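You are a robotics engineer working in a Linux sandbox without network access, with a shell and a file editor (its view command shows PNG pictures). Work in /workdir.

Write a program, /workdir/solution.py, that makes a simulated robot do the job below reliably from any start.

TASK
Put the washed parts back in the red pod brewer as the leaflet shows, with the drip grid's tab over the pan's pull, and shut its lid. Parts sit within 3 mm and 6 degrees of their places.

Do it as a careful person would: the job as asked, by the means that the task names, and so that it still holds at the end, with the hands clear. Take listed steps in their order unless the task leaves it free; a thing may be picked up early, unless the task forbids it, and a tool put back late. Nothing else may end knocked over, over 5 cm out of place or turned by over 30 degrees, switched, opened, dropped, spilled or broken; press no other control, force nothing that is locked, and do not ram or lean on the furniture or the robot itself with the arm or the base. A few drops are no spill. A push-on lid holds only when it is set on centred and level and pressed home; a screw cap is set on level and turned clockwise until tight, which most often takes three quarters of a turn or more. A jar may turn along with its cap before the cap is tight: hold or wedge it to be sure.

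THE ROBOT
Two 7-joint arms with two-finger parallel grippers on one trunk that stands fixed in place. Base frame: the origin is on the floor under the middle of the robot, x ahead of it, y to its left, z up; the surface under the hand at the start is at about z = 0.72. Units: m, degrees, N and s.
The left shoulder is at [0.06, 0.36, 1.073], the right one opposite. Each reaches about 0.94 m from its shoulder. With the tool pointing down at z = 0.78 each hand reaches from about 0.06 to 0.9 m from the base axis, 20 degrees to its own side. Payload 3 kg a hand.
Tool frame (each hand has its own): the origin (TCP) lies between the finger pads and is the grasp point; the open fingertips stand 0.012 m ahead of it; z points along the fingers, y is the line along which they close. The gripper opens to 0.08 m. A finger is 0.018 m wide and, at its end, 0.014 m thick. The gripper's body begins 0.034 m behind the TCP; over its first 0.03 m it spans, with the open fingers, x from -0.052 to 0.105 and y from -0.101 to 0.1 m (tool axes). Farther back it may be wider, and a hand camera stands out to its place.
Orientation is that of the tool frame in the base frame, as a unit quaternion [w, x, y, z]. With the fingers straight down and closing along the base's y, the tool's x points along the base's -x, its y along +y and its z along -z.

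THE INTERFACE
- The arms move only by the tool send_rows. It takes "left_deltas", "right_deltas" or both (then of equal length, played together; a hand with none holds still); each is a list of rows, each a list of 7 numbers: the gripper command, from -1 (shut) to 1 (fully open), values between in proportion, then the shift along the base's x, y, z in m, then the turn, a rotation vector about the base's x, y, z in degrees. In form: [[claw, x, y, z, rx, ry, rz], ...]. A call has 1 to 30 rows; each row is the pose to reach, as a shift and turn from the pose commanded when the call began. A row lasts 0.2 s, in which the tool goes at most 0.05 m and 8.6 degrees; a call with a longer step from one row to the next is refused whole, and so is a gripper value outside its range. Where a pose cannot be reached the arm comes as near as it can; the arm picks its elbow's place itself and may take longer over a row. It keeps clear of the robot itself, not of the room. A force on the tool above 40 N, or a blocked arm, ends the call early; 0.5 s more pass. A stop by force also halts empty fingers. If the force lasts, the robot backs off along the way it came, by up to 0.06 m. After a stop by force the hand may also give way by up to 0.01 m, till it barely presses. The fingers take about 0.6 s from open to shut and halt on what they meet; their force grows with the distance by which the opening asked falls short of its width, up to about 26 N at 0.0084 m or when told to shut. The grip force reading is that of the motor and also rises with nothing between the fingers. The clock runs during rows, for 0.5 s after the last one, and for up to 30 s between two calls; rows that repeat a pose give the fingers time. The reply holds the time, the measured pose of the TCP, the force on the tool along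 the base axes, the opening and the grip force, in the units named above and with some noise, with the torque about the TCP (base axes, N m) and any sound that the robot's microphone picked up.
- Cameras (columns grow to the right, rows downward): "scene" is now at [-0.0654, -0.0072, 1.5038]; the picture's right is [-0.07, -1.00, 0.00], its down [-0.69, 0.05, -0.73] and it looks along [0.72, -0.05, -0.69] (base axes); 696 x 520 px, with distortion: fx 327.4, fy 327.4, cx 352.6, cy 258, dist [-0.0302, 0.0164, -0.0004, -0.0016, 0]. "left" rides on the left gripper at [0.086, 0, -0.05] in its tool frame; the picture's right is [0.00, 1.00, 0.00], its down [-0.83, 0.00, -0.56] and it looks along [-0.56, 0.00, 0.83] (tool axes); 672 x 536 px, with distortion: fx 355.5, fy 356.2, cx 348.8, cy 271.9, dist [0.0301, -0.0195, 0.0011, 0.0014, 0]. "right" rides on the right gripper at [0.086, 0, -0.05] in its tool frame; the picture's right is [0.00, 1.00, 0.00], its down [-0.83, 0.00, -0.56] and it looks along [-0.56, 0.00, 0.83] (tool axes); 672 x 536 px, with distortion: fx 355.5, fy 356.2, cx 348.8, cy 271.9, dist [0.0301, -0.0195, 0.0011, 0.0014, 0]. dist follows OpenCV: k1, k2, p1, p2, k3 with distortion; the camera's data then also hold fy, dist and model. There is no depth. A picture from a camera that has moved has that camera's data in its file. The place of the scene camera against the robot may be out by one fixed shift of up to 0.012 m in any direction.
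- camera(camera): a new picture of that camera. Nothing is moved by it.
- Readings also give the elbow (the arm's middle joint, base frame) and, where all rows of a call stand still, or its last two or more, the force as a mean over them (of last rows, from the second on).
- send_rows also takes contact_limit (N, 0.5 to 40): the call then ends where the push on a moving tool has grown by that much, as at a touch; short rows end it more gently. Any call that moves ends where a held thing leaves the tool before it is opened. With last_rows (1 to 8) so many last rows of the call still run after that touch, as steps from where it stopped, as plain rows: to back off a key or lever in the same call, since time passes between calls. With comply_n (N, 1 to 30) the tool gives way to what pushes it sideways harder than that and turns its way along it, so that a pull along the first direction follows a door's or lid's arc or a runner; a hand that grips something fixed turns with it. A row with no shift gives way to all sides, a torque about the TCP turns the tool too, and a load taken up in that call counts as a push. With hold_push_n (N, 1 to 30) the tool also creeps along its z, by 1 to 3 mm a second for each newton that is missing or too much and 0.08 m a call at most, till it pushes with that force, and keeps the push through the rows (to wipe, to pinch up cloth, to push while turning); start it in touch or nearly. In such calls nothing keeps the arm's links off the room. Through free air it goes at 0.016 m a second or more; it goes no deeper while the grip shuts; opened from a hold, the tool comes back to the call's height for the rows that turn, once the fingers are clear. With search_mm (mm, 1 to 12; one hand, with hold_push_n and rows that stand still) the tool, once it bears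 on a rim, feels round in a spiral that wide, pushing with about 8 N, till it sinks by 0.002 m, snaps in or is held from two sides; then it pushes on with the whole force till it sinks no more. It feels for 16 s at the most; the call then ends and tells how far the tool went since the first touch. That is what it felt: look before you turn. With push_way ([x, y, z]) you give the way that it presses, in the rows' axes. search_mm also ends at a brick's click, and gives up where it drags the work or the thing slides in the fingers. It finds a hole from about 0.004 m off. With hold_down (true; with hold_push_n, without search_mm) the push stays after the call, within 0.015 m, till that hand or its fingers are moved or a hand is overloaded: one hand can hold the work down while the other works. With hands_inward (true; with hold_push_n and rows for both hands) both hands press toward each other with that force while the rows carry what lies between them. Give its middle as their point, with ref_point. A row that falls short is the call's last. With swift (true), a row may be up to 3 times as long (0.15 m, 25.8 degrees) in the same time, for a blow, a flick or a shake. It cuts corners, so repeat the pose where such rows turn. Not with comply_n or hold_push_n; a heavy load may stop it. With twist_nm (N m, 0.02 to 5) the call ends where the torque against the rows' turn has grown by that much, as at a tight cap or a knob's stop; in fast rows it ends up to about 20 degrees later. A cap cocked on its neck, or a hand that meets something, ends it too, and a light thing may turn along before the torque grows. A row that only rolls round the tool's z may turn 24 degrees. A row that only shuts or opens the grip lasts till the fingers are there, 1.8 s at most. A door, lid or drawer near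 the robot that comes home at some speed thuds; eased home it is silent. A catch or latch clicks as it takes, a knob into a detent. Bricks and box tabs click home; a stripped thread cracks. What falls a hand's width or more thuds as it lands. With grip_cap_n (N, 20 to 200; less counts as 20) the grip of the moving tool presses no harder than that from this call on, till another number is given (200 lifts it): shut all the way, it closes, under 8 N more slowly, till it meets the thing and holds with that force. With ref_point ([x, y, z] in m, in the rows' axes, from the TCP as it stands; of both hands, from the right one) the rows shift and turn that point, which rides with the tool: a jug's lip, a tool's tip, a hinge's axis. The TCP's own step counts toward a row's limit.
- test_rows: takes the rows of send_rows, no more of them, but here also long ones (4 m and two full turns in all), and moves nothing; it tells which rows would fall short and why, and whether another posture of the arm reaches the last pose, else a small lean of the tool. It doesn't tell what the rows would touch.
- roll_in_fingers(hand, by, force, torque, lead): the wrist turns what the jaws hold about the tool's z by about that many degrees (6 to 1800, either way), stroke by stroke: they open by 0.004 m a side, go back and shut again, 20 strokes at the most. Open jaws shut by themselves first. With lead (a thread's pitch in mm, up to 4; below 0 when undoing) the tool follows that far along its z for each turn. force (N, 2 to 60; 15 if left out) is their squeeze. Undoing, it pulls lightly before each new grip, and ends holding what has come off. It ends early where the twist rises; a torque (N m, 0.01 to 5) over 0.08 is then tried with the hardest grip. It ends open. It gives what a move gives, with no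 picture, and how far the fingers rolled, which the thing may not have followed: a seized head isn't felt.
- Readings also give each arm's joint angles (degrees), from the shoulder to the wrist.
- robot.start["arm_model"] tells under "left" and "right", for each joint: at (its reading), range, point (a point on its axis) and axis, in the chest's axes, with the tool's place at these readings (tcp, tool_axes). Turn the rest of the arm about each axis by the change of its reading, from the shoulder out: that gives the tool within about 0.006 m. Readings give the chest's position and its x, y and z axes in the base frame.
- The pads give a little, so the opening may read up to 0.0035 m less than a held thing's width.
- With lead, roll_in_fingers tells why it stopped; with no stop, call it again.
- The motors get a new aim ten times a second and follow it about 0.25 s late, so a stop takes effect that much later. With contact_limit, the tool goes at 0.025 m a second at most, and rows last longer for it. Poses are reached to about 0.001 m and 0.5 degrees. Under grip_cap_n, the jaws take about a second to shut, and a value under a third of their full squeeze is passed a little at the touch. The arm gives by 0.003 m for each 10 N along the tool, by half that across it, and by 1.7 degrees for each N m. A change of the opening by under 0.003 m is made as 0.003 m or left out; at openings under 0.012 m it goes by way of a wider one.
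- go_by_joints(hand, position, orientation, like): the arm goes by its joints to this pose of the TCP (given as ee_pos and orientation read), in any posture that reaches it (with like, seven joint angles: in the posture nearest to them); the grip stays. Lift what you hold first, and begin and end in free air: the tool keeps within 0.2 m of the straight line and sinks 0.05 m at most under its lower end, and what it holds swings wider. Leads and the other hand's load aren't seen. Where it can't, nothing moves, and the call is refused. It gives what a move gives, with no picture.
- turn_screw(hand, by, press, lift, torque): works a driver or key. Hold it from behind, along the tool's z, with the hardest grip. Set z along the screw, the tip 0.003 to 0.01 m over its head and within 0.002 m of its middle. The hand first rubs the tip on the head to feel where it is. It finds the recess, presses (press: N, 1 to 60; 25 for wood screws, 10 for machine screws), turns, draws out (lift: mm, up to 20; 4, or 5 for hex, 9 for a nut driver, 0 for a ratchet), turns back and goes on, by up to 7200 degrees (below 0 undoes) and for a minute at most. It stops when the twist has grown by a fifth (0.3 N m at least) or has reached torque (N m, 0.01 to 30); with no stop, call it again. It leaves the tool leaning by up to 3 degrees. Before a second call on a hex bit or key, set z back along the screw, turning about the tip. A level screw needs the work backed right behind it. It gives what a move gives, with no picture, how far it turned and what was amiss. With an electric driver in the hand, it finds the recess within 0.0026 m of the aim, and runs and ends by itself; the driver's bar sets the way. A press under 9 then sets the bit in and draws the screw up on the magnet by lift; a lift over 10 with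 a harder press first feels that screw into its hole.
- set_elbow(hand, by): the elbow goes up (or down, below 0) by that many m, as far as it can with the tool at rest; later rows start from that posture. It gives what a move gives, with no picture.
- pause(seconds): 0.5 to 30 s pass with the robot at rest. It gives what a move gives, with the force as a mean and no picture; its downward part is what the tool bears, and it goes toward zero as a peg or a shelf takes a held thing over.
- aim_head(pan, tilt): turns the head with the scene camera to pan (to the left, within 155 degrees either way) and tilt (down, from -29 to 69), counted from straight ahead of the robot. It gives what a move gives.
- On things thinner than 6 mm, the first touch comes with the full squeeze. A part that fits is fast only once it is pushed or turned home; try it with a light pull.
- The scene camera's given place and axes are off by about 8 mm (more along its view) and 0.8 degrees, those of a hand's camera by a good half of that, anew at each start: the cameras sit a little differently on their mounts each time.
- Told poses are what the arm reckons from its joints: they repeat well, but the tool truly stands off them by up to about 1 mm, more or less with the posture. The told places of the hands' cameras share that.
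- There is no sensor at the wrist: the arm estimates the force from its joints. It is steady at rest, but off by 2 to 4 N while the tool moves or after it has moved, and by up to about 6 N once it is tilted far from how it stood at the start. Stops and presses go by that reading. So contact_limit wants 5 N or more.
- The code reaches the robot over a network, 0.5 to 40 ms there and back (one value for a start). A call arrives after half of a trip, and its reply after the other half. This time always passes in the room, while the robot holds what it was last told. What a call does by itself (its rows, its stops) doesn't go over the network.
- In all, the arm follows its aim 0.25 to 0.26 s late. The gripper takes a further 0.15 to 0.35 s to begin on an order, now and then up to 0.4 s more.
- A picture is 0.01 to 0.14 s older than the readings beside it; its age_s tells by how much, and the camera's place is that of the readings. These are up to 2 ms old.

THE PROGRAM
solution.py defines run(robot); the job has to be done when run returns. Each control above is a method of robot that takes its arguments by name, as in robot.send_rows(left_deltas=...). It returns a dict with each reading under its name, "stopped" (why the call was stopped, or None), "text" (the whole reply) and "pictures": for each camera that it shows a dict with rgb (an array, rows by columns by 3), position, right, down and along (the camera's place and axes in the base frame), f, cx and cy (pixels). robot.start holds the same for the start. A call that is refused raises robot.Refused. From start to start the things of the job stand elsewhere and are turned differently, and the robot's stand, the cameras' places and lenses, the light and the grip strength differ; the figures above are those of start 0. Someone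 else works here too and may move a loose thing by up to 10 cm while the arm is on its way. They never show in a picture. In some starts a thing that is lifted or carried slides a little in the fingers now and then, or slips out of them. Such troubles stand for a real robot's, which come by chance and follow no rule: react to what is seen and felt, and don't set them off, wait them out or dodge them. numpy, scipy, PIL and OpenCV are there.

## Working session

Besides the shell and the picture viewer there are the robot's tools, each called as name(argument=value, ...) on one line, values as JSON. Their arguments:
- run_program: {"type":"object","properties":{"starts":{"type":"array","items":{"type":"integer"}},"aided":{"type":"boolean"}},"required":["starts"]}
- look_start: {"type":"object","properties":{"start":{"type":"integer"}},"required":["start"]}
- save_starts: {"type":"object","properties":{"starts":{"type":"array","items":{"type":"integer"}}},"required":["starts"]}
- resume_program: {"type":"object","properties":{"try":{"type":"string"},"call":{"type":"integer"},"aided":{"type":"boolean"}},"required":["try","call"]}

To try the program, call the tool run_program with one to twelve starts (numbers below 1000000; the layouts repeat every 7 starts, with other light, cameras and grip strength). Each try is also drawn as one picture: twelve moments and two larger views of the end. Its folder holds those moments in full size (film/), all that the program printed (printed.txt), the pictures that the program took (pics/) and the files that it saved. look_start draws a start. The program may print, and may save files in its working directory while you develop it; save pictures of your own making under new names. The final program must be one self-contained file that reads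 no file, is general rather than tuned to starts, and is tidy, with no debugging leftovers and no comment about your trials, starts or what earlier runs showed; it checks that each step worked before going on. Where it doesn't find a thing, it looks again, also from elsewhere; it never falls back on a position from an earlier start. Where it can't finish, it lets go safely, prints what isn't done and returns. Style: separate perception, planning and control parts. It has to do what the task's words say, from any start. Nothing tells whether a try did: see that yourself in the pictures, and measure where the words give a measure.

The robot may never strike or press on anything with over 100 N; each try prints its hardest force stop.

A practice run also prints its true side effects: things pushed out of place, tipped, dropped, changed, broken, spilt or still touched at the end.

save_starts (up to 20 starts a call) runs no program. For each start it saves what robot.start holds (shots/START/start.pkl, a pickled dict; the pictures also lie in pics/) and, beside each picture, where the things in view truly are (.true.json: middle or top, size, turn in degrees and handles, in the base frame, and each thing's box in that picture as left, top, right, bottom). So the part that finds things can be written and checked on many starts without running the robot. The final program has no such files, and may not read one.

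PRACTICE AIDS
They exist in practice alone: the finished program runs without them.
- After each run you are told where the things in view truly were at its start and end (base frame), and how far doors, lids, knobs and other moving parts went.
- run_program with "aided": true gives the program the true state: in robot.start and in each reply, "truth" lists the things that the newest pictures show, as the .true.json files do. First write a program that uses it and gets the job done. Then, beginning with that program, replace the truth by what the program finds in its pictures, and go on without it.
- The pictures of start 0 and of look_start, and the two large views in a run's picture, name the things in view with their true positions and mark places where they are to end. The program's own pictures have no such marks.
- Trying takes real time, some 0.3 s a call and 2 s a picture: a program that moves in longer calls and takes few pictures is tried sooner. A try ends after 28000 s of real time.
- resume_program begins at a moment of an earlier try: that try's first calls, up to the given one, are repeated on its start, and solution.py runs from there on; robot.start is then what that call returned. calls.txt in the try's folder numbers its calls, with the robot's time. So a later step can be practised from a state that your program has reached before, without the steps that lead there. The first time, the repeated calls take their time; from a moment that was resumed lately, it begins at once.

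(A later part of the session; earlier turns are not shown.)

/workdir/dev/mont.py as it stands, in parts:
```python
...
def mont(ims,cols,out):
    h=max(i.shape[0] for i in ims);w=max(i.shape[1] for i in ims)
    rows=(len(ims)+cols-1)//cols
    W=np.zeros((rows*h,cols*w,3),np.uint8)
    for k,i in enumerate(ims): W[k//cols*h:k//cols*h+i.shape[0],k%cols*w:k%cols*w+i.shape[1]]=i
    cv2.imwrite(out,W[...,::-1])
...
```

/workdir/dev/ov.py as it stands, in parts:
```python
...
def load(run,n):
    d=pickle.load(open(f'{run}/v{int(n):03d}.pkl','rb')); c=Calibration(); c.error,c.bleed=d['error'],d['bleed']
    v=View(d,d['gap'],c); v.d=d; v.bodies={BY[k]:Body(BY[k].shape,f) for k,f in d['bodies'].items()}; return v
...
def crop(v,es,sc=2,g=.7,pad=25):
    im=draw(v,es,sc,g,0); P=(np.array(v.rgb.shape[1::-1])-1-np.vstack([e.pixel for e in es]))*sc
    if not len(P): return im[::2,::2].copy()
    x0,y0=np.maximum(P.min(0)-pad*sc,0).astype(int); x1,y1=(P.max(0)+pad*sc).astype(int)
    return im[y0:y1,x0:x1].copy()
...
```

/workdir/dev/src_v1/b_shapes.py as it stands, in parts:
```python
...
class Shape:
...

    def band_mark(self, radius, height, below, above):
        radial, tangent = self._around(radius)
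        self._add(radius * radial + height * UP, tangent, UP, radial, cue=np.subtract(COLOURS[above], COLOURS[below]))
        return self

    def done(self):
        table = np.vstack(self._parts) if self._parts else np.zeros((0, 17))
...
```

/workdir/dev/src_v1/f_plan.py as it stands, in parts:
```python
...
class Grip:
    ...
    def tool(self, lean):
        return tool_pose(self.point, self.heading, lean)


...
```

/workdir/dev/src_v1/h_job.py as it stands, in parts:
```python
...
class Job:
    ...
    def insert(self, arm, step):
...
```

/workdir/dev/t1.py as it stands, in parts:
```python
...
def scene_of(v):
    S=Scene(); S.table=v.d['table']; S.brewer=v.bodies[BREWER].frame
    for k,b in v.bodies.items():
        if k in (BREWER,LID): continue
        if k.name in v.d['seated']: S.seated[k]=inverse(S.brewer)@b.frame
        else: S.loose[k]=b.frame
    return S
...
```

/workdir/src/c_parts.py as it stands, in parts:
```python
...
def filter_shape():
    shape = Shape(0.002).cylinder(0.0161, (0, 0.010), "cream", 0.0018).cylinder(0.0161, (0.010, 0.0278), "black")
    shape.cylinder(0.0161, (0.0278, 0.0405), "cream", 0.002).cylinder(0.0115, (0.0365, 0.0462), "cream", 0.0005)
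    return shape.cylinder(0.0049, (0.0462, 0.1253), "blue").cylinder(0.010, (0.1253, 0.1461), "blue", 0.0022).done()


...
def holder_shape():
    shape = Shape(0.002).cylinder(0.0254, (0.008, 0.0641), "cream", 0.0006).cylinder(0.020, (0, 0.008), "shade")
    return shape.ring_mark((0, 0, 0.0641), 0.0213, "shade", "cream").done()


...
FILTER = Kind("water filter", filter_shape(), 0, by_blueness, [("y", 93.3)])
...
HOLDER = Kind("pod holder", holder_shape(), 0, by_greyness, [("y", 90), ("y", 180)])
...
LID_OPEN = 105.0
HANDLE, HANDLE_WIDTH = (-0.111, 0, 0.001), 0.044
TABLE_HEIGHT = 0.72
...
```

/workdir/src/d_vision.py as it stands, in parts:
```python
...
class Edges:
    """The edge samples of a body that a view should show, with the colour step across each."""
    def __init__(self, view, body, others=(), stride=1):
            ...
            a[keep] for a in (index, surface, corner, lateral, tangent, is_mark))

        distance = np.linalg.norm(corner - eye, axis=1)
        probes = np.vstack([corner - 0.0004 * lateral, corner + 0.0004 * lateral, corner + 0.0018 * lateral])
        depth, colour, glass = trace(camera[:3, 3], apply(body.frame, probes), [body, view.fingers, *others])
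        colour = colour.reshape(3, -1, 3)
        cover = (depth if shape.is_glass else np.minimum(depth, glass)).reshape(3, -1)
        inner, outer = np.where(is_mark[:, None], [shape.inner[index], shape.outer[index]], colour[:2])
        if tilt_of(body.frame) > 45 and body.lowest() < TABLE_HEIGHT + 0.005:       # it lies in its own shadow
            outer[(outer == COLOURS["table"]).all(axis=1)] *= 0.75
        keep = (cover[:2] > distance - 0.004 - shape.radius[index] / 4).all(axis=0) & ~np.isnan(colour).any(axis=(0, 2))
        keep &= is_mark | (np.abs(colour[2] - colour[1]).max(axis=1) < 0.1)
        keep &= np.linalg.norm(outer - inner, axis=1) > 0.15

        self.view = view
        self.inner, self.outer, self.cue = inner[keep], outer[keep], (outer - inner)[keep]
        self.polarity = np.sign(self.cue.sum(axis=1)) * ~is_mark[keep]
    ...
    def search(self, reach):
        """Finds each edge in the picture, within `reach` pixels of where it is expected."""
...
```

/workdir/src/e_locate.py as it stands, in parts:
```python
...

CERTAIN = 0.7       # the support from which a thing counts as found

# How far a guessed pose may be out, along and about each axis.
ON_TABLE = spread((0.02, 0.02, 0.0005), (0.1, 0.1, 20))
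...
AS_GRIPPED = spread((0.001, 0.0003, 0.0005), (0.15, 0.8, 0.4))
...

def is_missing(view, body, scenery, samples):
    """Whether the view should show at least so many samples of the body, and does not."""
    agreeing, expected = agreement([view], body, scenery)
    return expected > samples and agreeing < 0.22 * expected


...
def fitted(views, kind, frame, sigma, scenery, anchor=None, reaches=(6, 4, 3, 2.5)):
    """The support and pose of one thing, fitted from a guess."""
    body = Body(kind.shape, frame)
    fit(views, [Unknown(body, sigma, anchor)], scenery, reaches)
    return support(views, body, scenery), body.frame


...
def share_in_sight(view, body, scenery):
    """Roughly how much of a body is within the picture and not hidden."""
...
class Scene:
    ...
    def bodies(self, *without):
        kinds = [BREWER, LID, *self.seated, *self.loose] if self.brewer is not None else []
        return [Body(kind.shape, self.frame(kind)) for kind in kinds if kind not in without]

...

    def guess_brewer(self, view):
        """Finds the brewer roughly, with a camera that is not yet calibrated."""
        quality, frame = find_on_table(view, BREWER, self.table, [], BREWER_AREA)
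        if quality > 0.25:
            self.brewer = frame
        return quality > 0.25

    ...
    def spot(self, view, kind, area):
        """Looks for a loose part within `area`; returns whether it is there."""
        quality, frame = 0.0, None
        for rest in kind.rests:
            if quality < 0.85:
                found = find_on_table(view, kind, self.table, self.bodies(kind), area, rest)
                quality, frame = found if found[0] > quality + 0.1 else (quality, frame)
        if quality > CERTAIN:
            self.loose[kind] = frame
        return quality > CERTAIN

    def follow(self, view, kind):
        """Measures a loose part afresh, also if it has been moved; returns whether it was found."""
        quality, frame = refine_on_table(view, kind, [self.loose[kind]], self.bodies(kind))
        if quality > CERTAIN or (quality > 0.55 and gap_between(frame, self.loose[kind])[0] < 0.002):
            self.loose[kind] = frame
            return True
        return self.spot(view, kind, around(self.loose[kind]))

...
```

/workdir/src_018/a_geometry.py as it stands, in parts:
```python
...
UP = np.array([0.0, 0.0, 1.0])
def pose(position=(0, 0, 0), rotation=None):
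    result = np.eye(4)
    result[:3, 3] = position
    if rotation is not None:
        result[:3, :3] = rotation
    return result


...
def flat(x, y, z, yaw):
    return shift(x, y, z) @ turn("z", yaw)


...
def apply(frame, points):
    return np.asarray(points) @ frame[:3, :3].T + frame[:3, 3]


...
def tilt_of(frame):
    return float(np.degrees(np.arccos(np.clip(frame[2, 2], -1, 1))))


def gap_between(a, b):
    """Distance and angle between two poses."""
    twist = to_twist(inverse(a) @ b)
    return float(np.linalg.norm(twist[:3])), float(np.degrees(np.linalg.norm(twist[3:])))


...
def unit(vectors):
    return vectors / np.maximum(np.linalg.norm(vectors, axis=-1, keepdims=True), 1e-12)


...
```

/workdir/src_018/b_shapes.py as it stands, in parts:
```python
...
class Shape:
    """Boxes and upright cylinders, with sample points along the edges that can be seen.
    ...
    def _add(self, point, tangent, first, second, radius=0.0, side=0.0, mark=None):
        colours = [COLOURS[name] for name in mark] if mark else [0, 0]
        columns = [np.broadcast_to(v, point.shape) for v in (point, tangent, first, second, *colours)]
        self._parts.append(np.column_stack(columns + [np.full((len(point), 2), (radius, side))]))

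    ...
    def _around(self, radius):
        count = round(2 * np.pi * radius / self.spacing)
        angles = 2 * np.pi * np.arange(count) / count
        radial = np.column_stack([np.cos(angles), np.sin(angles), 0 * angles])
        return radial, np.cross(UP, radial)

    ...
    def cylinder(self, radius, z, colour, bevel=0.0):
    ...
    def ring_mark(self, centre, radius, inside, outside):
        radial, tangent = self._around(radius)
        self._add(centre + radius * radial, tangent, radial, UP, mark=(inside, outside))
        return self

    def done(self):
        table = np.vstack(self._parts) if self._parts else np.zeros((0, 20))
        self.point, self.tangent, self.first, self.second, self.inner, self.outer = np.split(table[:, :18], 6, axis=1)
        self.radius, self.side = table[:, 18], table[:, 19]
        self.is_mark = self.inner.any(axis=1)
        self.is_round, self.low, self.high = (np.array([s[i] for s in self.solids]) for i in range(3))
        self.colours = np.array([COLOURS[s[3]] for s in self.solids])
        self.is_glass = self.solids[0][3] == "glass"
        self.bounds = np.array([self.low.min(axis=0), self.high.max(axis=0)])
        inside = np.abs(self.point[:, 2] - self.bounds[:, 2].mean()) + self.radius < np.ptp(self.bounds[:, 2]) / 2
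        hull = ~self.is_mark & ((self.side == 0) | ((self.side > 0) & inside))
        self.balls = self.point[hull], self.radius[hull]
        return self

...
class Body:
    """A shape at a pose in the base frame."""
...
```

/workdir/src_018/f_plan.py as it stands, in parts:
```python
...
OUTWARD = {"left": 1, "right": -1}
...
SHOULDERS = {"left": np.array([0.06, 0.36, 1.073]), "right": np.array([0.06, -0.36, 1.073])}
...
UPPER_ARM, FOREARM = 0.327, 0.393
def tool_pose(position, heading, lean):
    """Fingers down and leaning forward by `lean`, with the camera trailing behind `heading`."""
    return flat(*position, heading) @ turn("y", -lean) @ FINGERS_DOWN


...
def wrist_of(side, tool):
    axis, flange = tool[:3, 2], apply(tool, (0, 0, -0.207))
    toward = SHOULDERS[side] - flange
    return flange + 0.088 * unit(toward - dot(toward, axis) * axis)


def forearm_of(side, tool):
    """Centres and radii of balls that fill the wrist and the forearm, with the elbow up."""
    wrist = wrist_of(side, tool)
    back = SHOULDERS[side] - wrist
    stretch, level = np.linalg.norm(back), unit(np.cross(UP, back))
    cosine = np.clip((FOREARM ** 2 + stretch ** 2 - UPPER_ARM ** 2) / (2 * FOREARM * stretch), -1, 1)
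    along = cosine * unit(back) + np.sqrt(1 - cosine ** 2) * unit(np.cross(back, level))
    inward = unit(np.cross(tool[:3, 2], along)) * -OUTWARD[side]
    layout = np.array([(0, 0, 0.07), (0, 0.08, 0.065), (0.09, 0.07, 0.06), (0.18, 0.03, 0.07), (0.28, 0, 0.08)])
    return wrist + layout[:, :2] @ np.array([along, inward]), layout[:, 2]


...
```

View /workdir/dev/m.png

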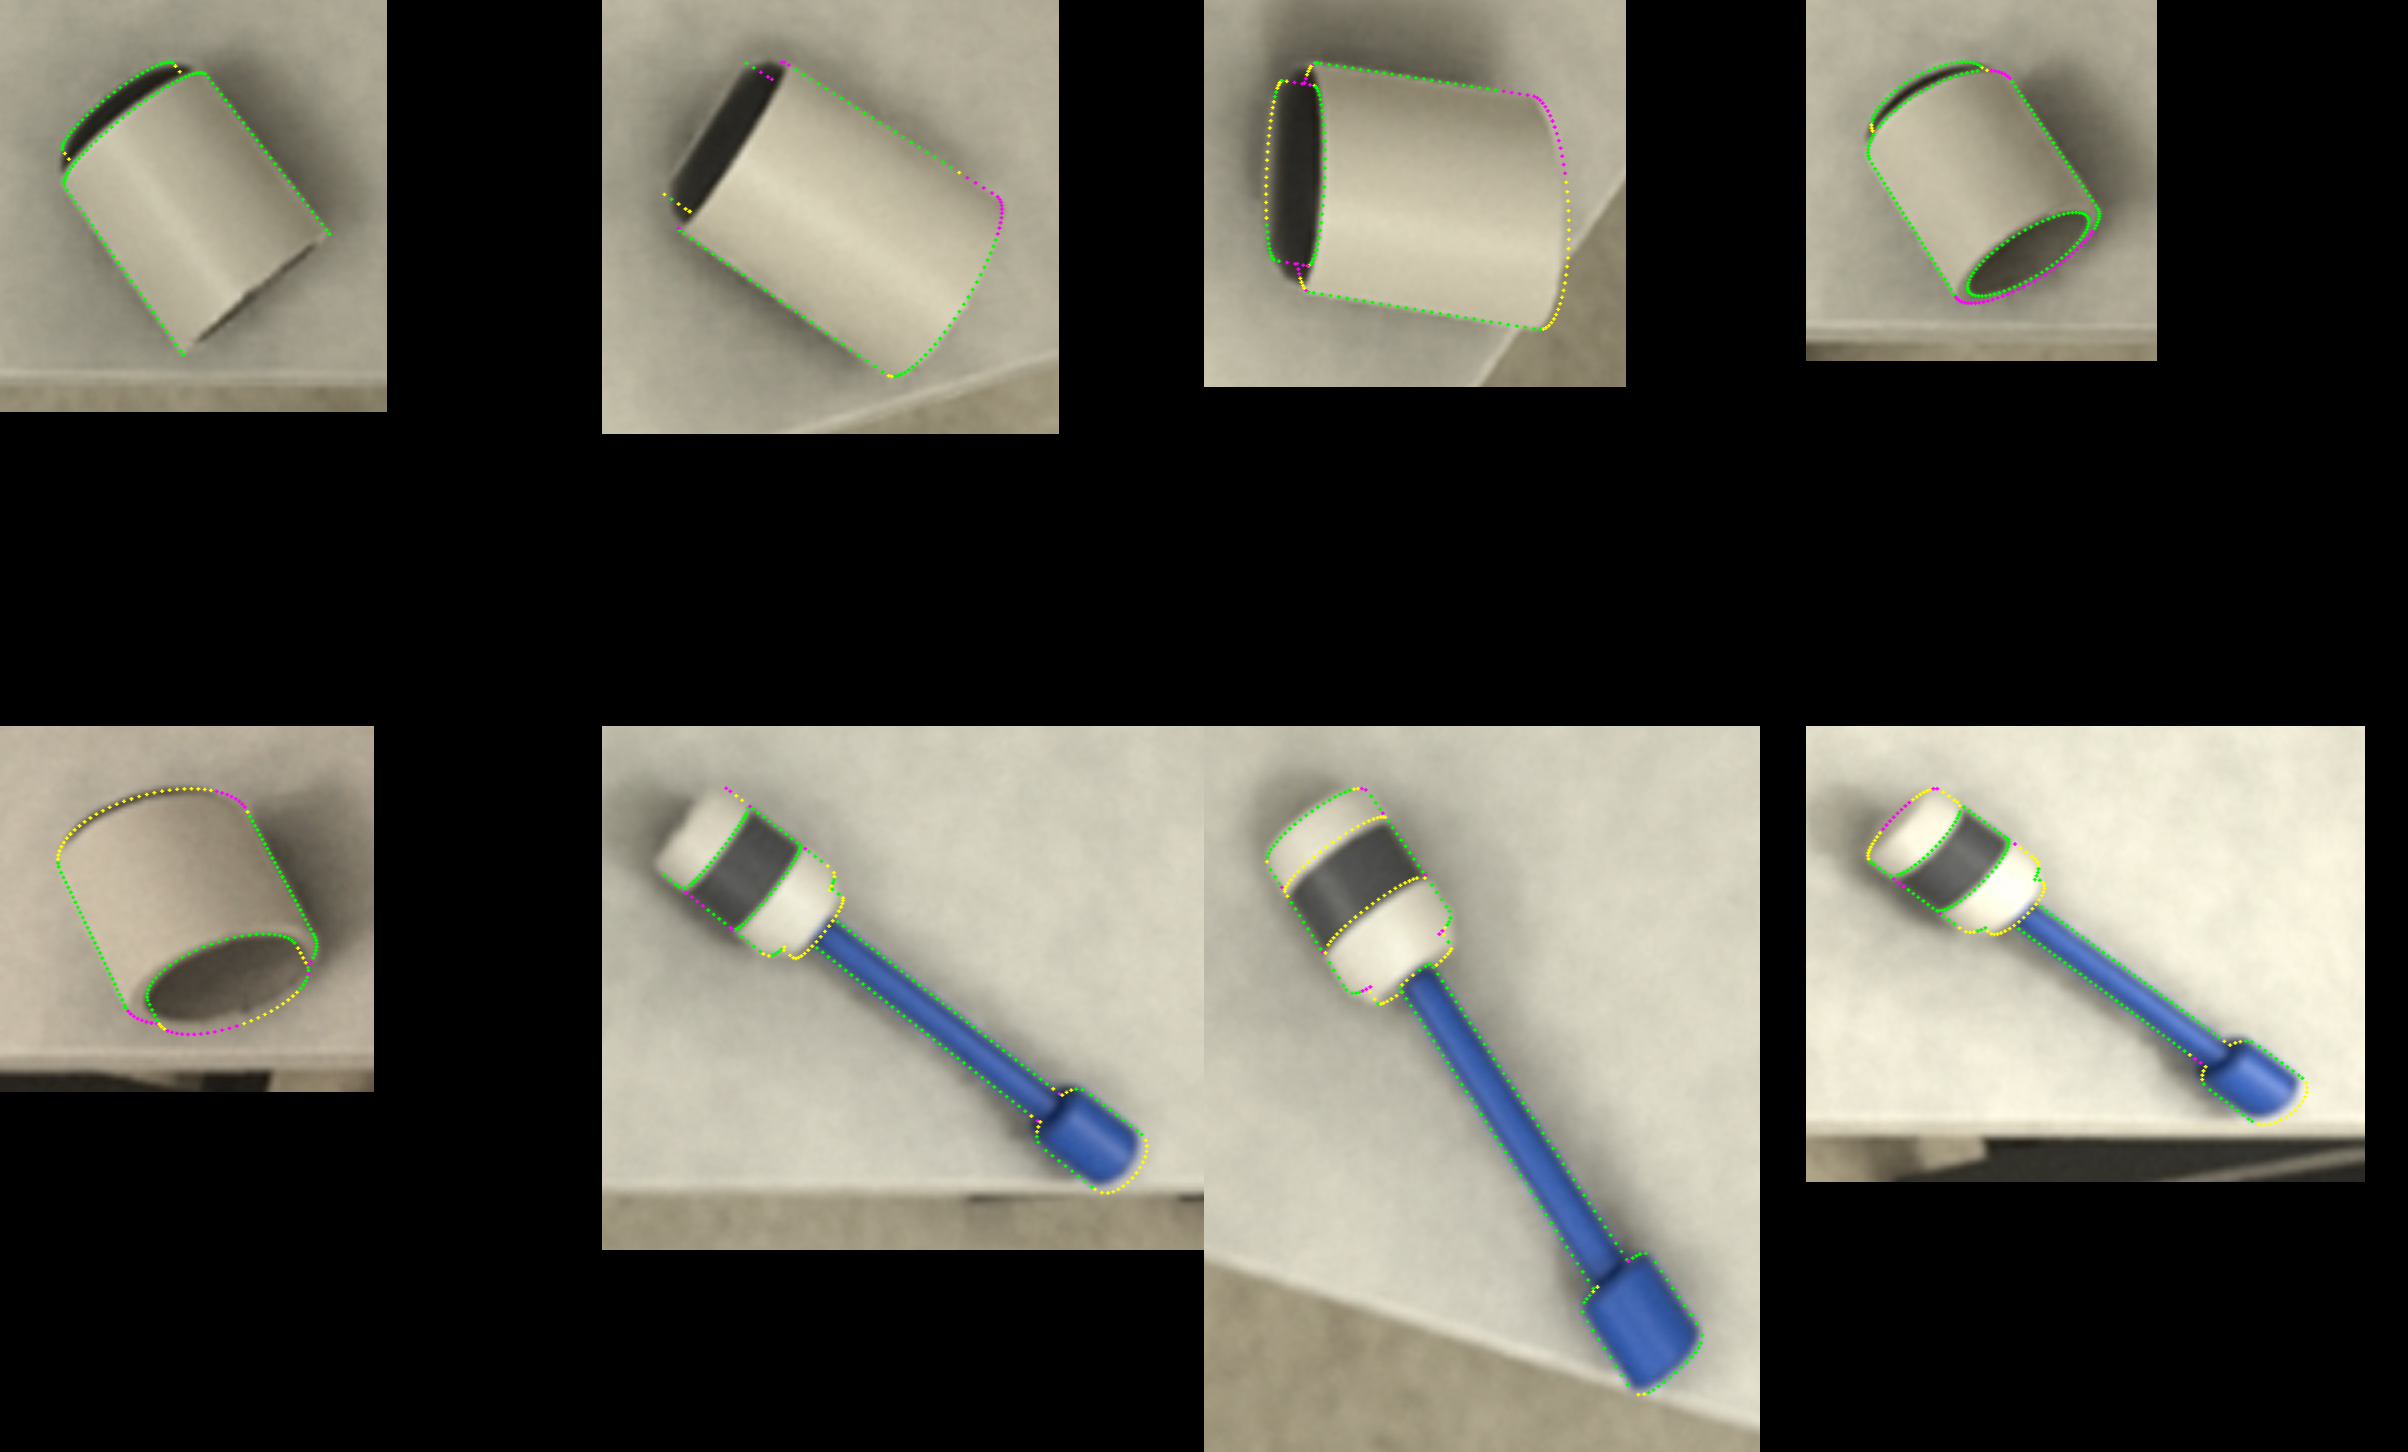

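```bash
cd /workdir && python3 - <<'E'
def sub(path,a,b,n=1):
    s=open(path).read(); assert s.count(a)==n,(path,a,s.count(a)); open(path,'w').write(s.replace(a,b))
sub('src/b_shapes.py','''    def done(self):''','''    def band_mark(self, radius, height, below, above):
        radial, tangent = self._around(radius)
        self._add(height * UP + radius * radial, tangent, UP, radial, mark=(below, above))
        return self

    def done(self):''')
E
cat > /tmp/t.py <<'E'
import sys; sys.path.insert(0,'/workdir/dev')
from t1 import *
def H(r,b,h,R,top,bt):
    shape = Shape(0.002).cylinder(R, (h, top), "cream", bt).cylinder(r, (0, h+b), "black", b)
    return shape.band_mark(R,h,"black","cream").ring_mark((0, 0, top), 0.0213, "shade", "cream").done()
def Fi(a,b,c,d,e,kb,rc):
    shape = Shape(0.002).cylinder(0.0161, (0, a), "cream", 0.0018).cylinder(0.0161, (a, b), "black")
    shape.cylinder(0.0161, (b, c), "cream", 0.002).cylinder(rc, (0.0365, d), "cream", 0.0005)
    return shape.cylinder(0.0049, (d, e), "blue").cylinder(0.010, (e, 0.1461), "blue", kb).done()
def opt(kind,make,p,views,f0):
    def sc(p):
        kind.shape=make(*p); return [fitted([v],kind,f0,ON_TABLE,s,pose(f0[:3,3]))[0] for v,s in views]
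    best=np.mean(sc(p))
    for step in (.0012,.0006,.0003):
        for rep in range(2):
            for i in range(len(p)):
                for s in (1,-1):
                    q=list(p); q[i]+=s*step
                    if q[i]<0: continue
                    m=np.mean(sc(q))
                    if m>best+.004: best,p=m,q
    print(np.round(p,4).tolist(),np.round(sc(p),2))
def V(run,ns,kind): return [(v,scene_of(v).bodies(kind)) for v in (load('/workdir/runs/'+run,n) for n in ns)]
opt(HOLDER,H,[.0245,.004,.008,.0254,.0641,.0006],V('018_start9',(60,61,62,63,67),HOLDER),flat(.573,.2525,.72,-143)@HOLDER.rests[1])
opt(FILTER,Fi,[.010,.0278,.0405,.0462,.1253,.0022,.0115],V('018_start10',(45,46,48),FILTER),flat(.581,-.4235,.72,-130.3)@FILTER.rests[1])
E
python3 /tmp/t.py
```

```text
[0.0233, 0.0052, 0.008, 0.0254, 0.0641, 0.0018] [0.98 0.86 0.65 0.81 0.71]
[0.0121, 0.029, 0.0405, 0.045, 0.1253, 0.0022, 0.0121] [0.92 0.9  0.82]
```

```bash
cd /workdir && cat > /tmp/t.py <<'E'
import sys; sys.path.insert(0,'/workdir/dev')
from t1 import *
def H(r,b,h,R,top,bt):
    shape = Shape(0.002).cylinder(R, (h, top), "cream", bt).cylinder(r, (0, h+b), "black", b)
    return shape.band_mark(R,h,"black","cream").ring_mark((0, 0, top), 0.0213, "shade", "cream").done()
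def Fi(a,b,c,d,e,kb,rc):
    shape = Shape(0.002).cylinder(0.0161, (0, a), "cream", 0.0018).cylinder(0.0161, (a, b), "black")
    shape.cylinder(0.0161, (b, c), "cream", 0.002).cylinder(rc, (0.0365, d), "cream", 0.0005)
    return shape.cylinder(0.0049, (d, e), "blue").cylinder(0.010, (e, 0.1461), "blue", kb).done()
new={HOLDER:H(.0235,.005,.008,.0254,.0641,.001),FILTER:Fi(.012,.029,.0405,.045,.1253,.0022,.012)}
old={k:k.shape for k in new}
res={}
for run in sorted(glob.glob('/workdir/runs/018_start*'))[:9]:
    for f in sorted(glob.glob(run+'/v*.pkl')):
        v=load(run,f[-7:-4])
        for k in new:
            t=[t for n,t in v.d['truth'].items() if n.endswith(k.name)]
            if k not in v.bodies or not t or k.name in v.d['seated']: continue
            fr=v.bodies[k].frame; sc=[b for kk,b in v.bodies.items() if kk is not k]
            if np.linalg.norm(apply(fr,k.middle)-t[0]['centre'])>.004 or share_in_sight(v,v.bodies[k],sc)<.5: continue
            held=v.d['load']==k.name; r=[]
            for sh in (old[k],new[k]):
                k.shape=sh; q,g=fitted([v],k,fr,AS_GRIPPED if held else ON_TABLE,sc,v.tool if held else None)
                r+=[q,np.linalg.norm((apply(g,k.middle)-t[0]['centre'])[:2])*1e3]
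            res.setdefault((k.name,held),[]).append(r)
for k,r in res.items(): r=np.array(r); print(k,len(r),np.mean(r,0),np.percentile(r,10,axis=0),np.percentile(r,90,axis=0))
E
python3 /tmp/t.py
```

```text
('water filter', False) 135 [0.94 2.28 0.92 1.89] [0.86 0.79 0.87 0.25] [1.   5.46 0.96 4.79]
('pod holder', False) 167 [0.77 2.49 0.64 2.21] [0.39 0.46 0.28 0.43] [1.   4.55 0.88 3.94]
('water filter', True) 18 [0.89 1.18 0.76 1.08] [0.87 0.43 0.74 0.48] [0.9  2.18 0.79 1.95]
('pod holder', True) 17 [0.87 0.82 0.76 0.85] [0.81 0.22 0.7  0.26] [0.91 1.33 0.82 1.33]
```

```bash
cd /workdir && cat > /tmp/t2.py <<'E'
exec(open('/tmp/t.py').read().split('res={}')[0])
ims=[]; 
for k in new: k.shape=new[k]
for run,n,k in (('018_start4',51,HOLDER),('018_start4',52,HOLDER),('018_start4',53,HOLDER),('018_start12',52,HOLDER),('018_start4',35,FILTER),('018_start4',36,FILTER),('018_start4',37,FILTER),('018_start4',1,FILTER)):
    v=load('/workdir/runs/'+run,n)
    if k not in v.bodies: v.bodies=load('/workdir/runs/'+run,6).bodies
    sc=[b for kk,b in v.bodies.items() if kk is not k]; held=v.d['load']==k.name
    q,g=fitted([v],k,v.bodies[k].frame,AS_GRIPPED if held else ON_TABLE,sc,v.tool if held else None)
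    im=crop(v,[Edges(v,Body(k.shape,g),sc).search(2.5)],3,1,15); print(n,q,im.shape); ims.append(im[-700:,:600])
mont(ims,4,'/workdir/dev/m.png')
E
python3 /tmp/t2.py
```

```text
51 0.8842975206611571 (507, 366, 3)
52 0.8553459119496856 (654, 489, 3)
53 0.7717391304347826 (918, 662, 3)
52 0.839622641509434 (476, 338, 3)
35 0.9602649006622517 (637, 230, 3)
36 0.9239766081871345 (739, 252, 3)
37 0.7537688442211056 (1139, 308, 3)
1 0.9289940828402367 (329, 193, 3)
```

View /workdir/dev/m.png

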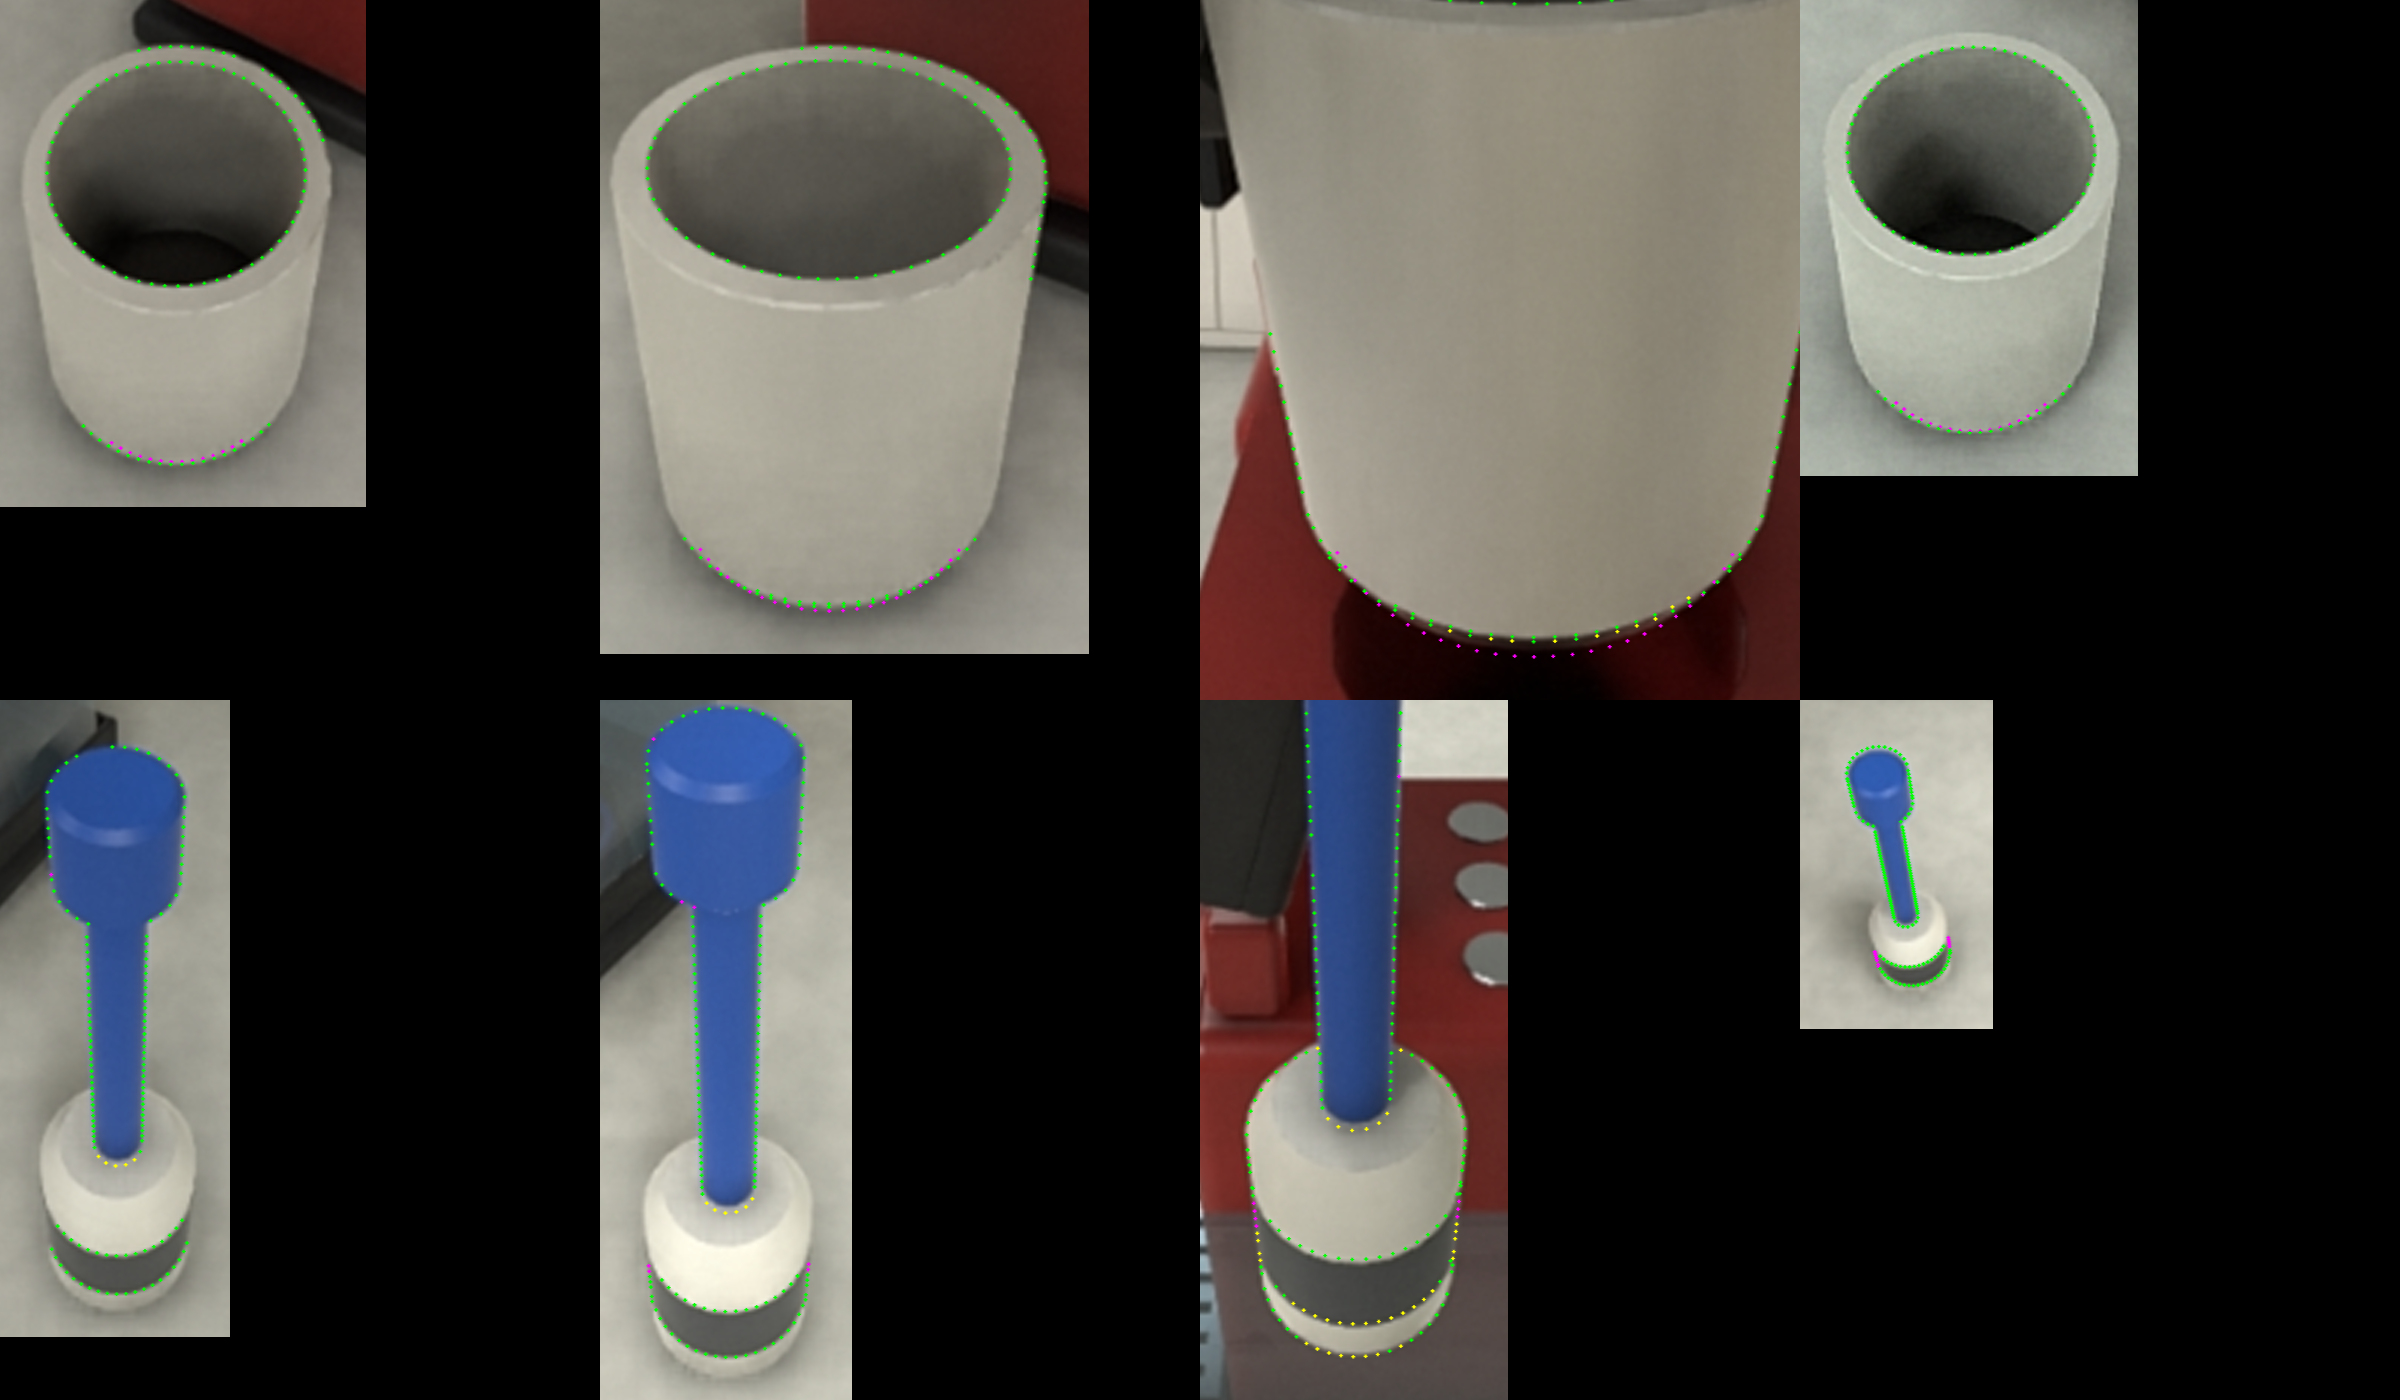

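```bash
cd /workdir && cat > /tmp/t.py <<'E'
import sys; sys.path.insert(0,'/workdir/dev')
from t1 import *
def H(r1,h1,b1,r2,b2,h,bt):
    shape = Shape(0.002).cylinder(.0254, (h, .0641), "cream", bt).cylinder(r2, (h1, h+.004), "black", b2).cylinder(r1, (0, h), "black", b1)
    return shape.band_mark(.0254,h,"black","cream").ring_mark((0, 0, .0641), 0.0213, "shade", "cream").done()
def Fi(a,b,c,d,e,kb,rc,b0,b1,rb):
    shape = Shape(0.002).cylinder(0.0161, (0, a), "cream", b0).cylinder(rb, (a, b), "black")
    shape.cylinder(0.0161, (b, c), "cream", b1).cylinder(rc, (0.0365, d), "cream", 0.0005)
    return shape.cylinder(0.0049, (d, e), "blue").cylinder(0.010, (e, 0.1461), "blue", kb).done()
def opt(kind,make,p,views):
    def sc(p):
        kind.shape=make(*p); return [fitted([v],kind,f0,sg,s,a,(4,2.5))[0] for v,s,f0,sg,a in views]
    best=np.mean(sc(p)); print(np.round(sc(p),2))
    for step in (.0012,.0006,.0003):
        for rep in range(2):
            for i in range(len(p)):
                for s in (1,-1):
                    q=list(p); q[i]+=s*step
                    if q[i]<0: continue
                    m=np.mean(sc(q))
                    if m>best+.003: best,p=m,q
    print(np.round(p,4).tolist(),np.round(sc(p),2))
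def V(run,ns,kind,f=None):
    out=[]
    for n in ns:
        v=load('/workdir/runs/'+run,n); held=v.d['load']==kind.name; f0=v.bodies[kind].frame if f is None else f
        s=[b for k,b in v.bodies.items() if k is not kind]; sg,a=(AS_GRIPPED,v.tool) if held else (ON_TABLE,pose(f0[:3,3]))
        out.append((v,s,fitted([v],kind,f0,sg,s,a)[1],sg,a))
    return out
if sys.argv[1]=='h': opt(HOLDER,H,[.0195,.004,.001,.0225,.001,.008,.0006],V('018_start9',(60,61,62,63,67),HOLDER,flat(.573,.2525,.72,-143)@HOLDER.rests[1])+V('018_start4',(51,52,53,54),HOLDER)+V('018_start12',(52,53,54),HOLDER))
else: opt(FILTER,Fi,[.011,.0285,.0405,.0462,.1253,.0022,.0115,.0018,.002,.0161],V('018_start10',(45,46,48),FILTER,flat(.581,-.4235,.72,-130.3)@FILTER.rests[1])+V('018_start4',(35,36,37,38),FILTER)+V('018_start12',(39,40),FILTER))
E
python3 /tmp/t.py h > /tmp/a.txt & python3 /tmp/t.py f; wait; cat /tmp/a.txt
```

```text
[0.85 0.83 0.76 0.99 0.97 0.9  0.89 0.94 0.88]
[0.0113, 0.0285, 0.0405, 0.0462, 0.1253, 0.0022, 0.0115, 0.0018, 0.002, 0.0161] [0.87 0.84 0.78 0.99 0.95 0.9  0.89 0.94 0.88]
[0.91 0.82 0.67 0.79 0.66 1.   1.   0.96 0.94 1.   1.   0.88]
[0.0195, 0.004, 0.001, 0.0225, 0.001, 0.008, 0.0006] [0.91 0.82 0.67 0.79 0.66 1.   1.   0.96 0.94 1.   1.   0.88]
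```

```bash
cd /workdir && cat > dev/ed.py <<'E'
def sub(path,a,b,n=1):
    path='/workdir/src/'+path; s=open(path).read(); assert s.count(a)==n,(path,a,s.count(a)); open(path,'w').write(s.replace(a,b))
E
python3 - <<'E'
import sys; sys.path.insert(0,'dev')
from ed import sub
P='c_parts.py'
sub(P,'''(0, 0.010), "cream", 0.0018).cylinder(0.0161, (0.010, 0.0278), "black")
    shape.cylinder(0.0161, (0.0278, 0.0405)''','''(0, 0.0113), "cream", 0.0018).cylinder(0.0161, (0.0113, 0.0285), "black")
    shape.cylinder(0.0161, (0.0285, 0.0405)''')
sub(P,'''"cream", 0.0006).cylinder(0.020, (0, 0.008), "shade")
    return shape.ring_mark((0, 0, 0.0641), 0.0213, "shade", "cream").done()''','''"cream", 0.0006)
    shape.cylinder(0.0225, (0.004, 0.012), "black", 0.001).cylinder(0.0195, (0, 0.008), "black", 0.001)
    return shape.band_mark(0.0254, 0.008, "black", "cream").ring_mark((0, 0, 0.0641), 0.0213, "shade", "cream").done()''')
sub(P,"HANDLE, HANDLE_WIDTH = (-0.111, 0, 0.001), 0.044","HANDLE, HANDLE_WIDTH = (-0.112, 0, 0.001), 0.044")
sub('a_geometry.py','''def gap_between(a, b):''','''def is_fallen(frame):
    return tilt_of(frame) > 45


def gap_between(a, b):''')
sub('d_vision.py',"if tilt_of(body.frame) > 45 and","if is_fallen(body.frame) and")
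P='e_locate.py'
sub(P,"CERTAIN = 0.7       # the support from which a thing counts as found\n\n","")
sub(P,'''def is_missing(view''','''def is_certain(quality, frame):
    """Whether a thing with this support counts as found; the edges of a fallen one are fainter."""
    return frame is not None and quality > (0.55 if is_fallen(frame) else 0.7)


def is_missing(view''')
sub(P,'''        if quality > CERTAIN:
            self.loose[kind] = frame
        return quality > CERTAIN
''','''        if is_certain(quality, frame):
            self.loose[kind] = frame
        return is_certain(quality, frame)
''')
sub(P,'''        if quality > CERTAIN or (quality > 0.55 and gap_between(frame, self.loose[kind])[0] < 0.002):
''','''        unmoved = frame is not None and gap_between(frame, self.loose[kind])[0] < 0.002
        if is_certain(quality + 0.15 * unmoved, frame):
''')
sub(P,'''    def guess_brewer(self, view):''','''    def moving(self, kind, frame):
        """The scene as it will be with a loose part at `frame`."""
        later = copy.copy(self)
        later.loose = {**self.loose, kind: frame}
        return later

    def guess_brewer(self, view):''')
P='f_plan.py'
sub(P,'''def forearm_of(side, tool):
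    """Centres and radii of balls that fill the wrist and the forearm, with the elbow up."""
    wrist = wrist_of(side, tool)
    back = SHOULDERS[side] - wrist
    stretch, level = np.linalg.norm(back), unit(np.cross(UP, back))
    cosine = np.clip((FOREARM ** 2 + stretch ** 2 - UPPER_ARM ** 2) / (2 * FOREARM * stretch), -1, 1)
    along = cosine * unit(back) + np.sqrt(1 - cosine ** 2) * unit(np.cross(back, level))
    inward''','''def toward_elbow(side, wrist, offset=0.0):
    """The direction from the wrist to the raised elbow, or `offset` degrees above that."""
    back = SHOULDERS[side] - wrist
    stretch, level = np.linalg.norm(back), unit(np.cross(UP, back))
    cosine = np.clip((FOREARM ** 2 + stretch ** 2 - UPPER_ARM ** 2) / (2 * FOREARM * stretch), -1, 1)
    angle = np.arccos(cosine) + np.radians(offset)
    return np.cos(angle) * unit(back) + np.sin(angle) * unit(np.cross(back, level))


def wrist_angles(side, tool):
    """The roll of the forearm, the bend of the wrist and the turn of the hand, with the elbow up."""
    forearm, axis = -toward_elbow(side, wrist_of(side, tool), 12), tool[:3, 2]
    level, hinge = unit(np.cross(UP, forearm)), unit(np.cross(forearm, axis))
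    return np.degrees([np.arccos(np.clip(level @ hinge, -1, 1)), np.arccos(np.clip(forearm @ axis, -1, 1)),
                       np.arctan2(np.cross(tool[:3, 1], hinge) @ axis, tool[:3, 1] @ hinge) * OUTWARD[side]])


def forearm_of(side, tool):
    """Centres and radii of balls that fill the wrist and the forearm."""
    wrist = wrist_of(side, tool)
    along = toward_elbow(side, wrist)
    inward''')
E
cat > /tmp/t.py <<'E'
import sys; sys.path.insert(0,'/workdir/dev')
from t1 import *
import re
R=[]
for f in glob.glob('/workdir/runs/018_*/joints.txt'):
    for l in open(f):
        m=re.match(r'(\d+) v(\d+) (\w+) \[(.*?)\] h (\S+) lean (\S+) \[(.*?)\] \[(.*?)\]',l)
        p=np.array(m[4].split(),float); J=eval(m[7]); h,le=float(m[5]),float(m[6])
        R.append((m[3],p,h,le,J))
rng=np.random.default_rng(0)
for i in list(rng.choice(len(R),25))+list(np.argsort([r[4][5] for r in R])[40:400:30]):
    s,p,h,le,J=R[i]; print(s,p,h,le,J[2],J[4:],wrist_angles(s,tool_pose(p,h,le)).round())
E
python3 /tmp/t.py
```

```text
right [ 0.69 -0.34  0.94] 90.0 18.0 6.3 (20.1, 51.6, -105.2) [  23.   52. -109.]
left [ 0.61 -0.02  0.78] 12.0 25.0 -32.4 (10.4, 13.3, 51.5) [ 60.  22. 106.]
right [ 0.74 -0.1   0.93] 109.0 18.0 22.0 (3.9, 59.2, -94.2) [  21.   61. -104.]
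right [ 0.69 -0.1   0.9 ] 84.0 15.0 6.6 (14.9, 41.9, -74.9) [ 21.  42. -81.]
left [0.57 0.14 1.02] -42.0 33.0 -31.8 (-139.1, -32.5, 119.9) [ 55.  15. -73.]
right [ 0.68 -0.42  0.87] 100.0 15.0 11.5 (10.9, 48.0, -116.3) [  19.   50. -123.]
left [0.52 0.1  1.12] -0.0 14.0 -1.4 (6.3, 84.2, 25.2) [10. 52. 38.]
left [ 0.57 -0.04  0.91] 15.0 18.0 -30.7 (-3.0, 32.6, 60.3) [27. 35. 79.]
left [ 0.71 -0.04  1.  ] -14.0 15.0 -13.9 (4.6, 47.6, 16.5) [ 6. 48. 23.]
right [ 0.54 -0.23  0.97] 70.0 20.0 11.8 (31.2, 34.6, -81.9) [ 32.  34. -88.]
right [ 0.72 -0.21  0.86] 44.0 15.0 3.4 (14.1, 26.3, -44.7) [ 18.  27. -49.]
right [ 0.58 -0.26  1.09] 0.0 8.0 -15.1 (1.5, 73.9, 9.7) [ 2. 53. 13.]
right [ 0.84 -0.29  0.77] -10.0 24.0 -15.0 (12.4, 17.8, 12.3) [22. 18. 36.]
left [ 0.58 -0.06  0.96] 19.0 53.0 -24.7 (-65.4, 41.5, 117.9) [ 79.  50. 131.]
right [ 0.77 -0.25  0.91] 17.0 18.0 -5.0 (11.2, 27.5, -17.0) [  6.  27. -14.]
left [ 0.57 -0.04  0.82] 16.0 28.0 -52.3 (40.6, 22.5, 39.1) [ 61.  28. 115.]
left [0.79 0.23 0.77] 25.0 28.0 -25.6 (4.2, 11.7, 44.0) [58. 20. 91.]
left [0.57 0.22 0.74] 5.0 18.0 -17.5 (-35.9, -6.9, 57.7) [143.  11. 164.]
left [0.55 0.1  0.97] -0.0 14.0 -71.3 (11.3, 30.8, 21.2) [14. 31. 42.]
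left [0.81 0.19 0.91] -89.0 15.0 6.8 (11.5, 58.2, -85.3) [ 17.  60. -89.]
right [ 0.69 -0.1   0.92] 84.0 18.0 7.8 (18.5, 42.1, -78.1) [ 25.  43. -84.]
left [0.77 0.28 0.74] 25.0 28.0 -22.1 (-3.9, 5.1, 47.1) [ 77.  16. 107.]
right [ 0.77 -0.1   0.96] 102.0 18.0 29.7 (-4.1, 65.2, -83.1) [ 20.  65. -95.]
right [ 0.62 -0.15  0.96] 60.0 28.0 26.4 (34.4, 23.1, -70.9) [ 50.  26. -88.]
left [ 0.61 -0.02  0.94] 12.0 55.0 -47.8 (-68.1, 22.1, 119.1) [ 97.  43. 140.]
left [0.53 0.18 0.8 ] 2.0 28.0 3.9 (51.4, -22.7, -16.8) [148.  22. 173.]
left [0.65 0.29 0.8 ] 0.0 28.0 1.0 (31.0, -12.9, -19.1) [165.  13. 172.]
left [0.56 0.22 0.79] -1.0 18.0 -13.5 (-17.6, -5.6, 33.0) [138.   7. 153.]
left [0.74 0.17 0.74] -1.0 28.0 -12.9 (-1.4, -2.4, 23.6) [110.   8. 124.]
left [0.53 0.16 0.83] -11.0 18.0 -16.1 (16.5, -0.3, 1.1) [108.   4. 121.]
left [ 0.53 -0.    0.78] -12.0 18.0 -15.2 (-7.2, 3.7, 38.3) [68.  9. 94.]
left [0.55 0.07 0.96] -30.0 28.0 3.8 (-5.6, 5.4, 5.1) [4. 5. 4.]
left [0.63 0.13 0.78] -18.0 15.0 -2.4 (0.4, 7.5, 4.9) [ 8.  8. 12.]
left [0.59 0.13 0.83] -15.0 15.0 -3.9 (-4.7, 8.9, 12.8) [14. 10. 23.]
left [0.85 0.36 0.79] 8.0 28.0 -8.9 (7.4, 11.1, 6.4) [20. 12. 27.]
left [0.59 0.02 0.81] -6.0 18.0 -1.7 (-30.9, 12.9, 54.3) [39. 14. 66.]
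left [ 0.55 -0.04  0.75] 12.0 18.0 -25.4 (8.7, 14.5, 54.3) [48. 20. 99.]
```

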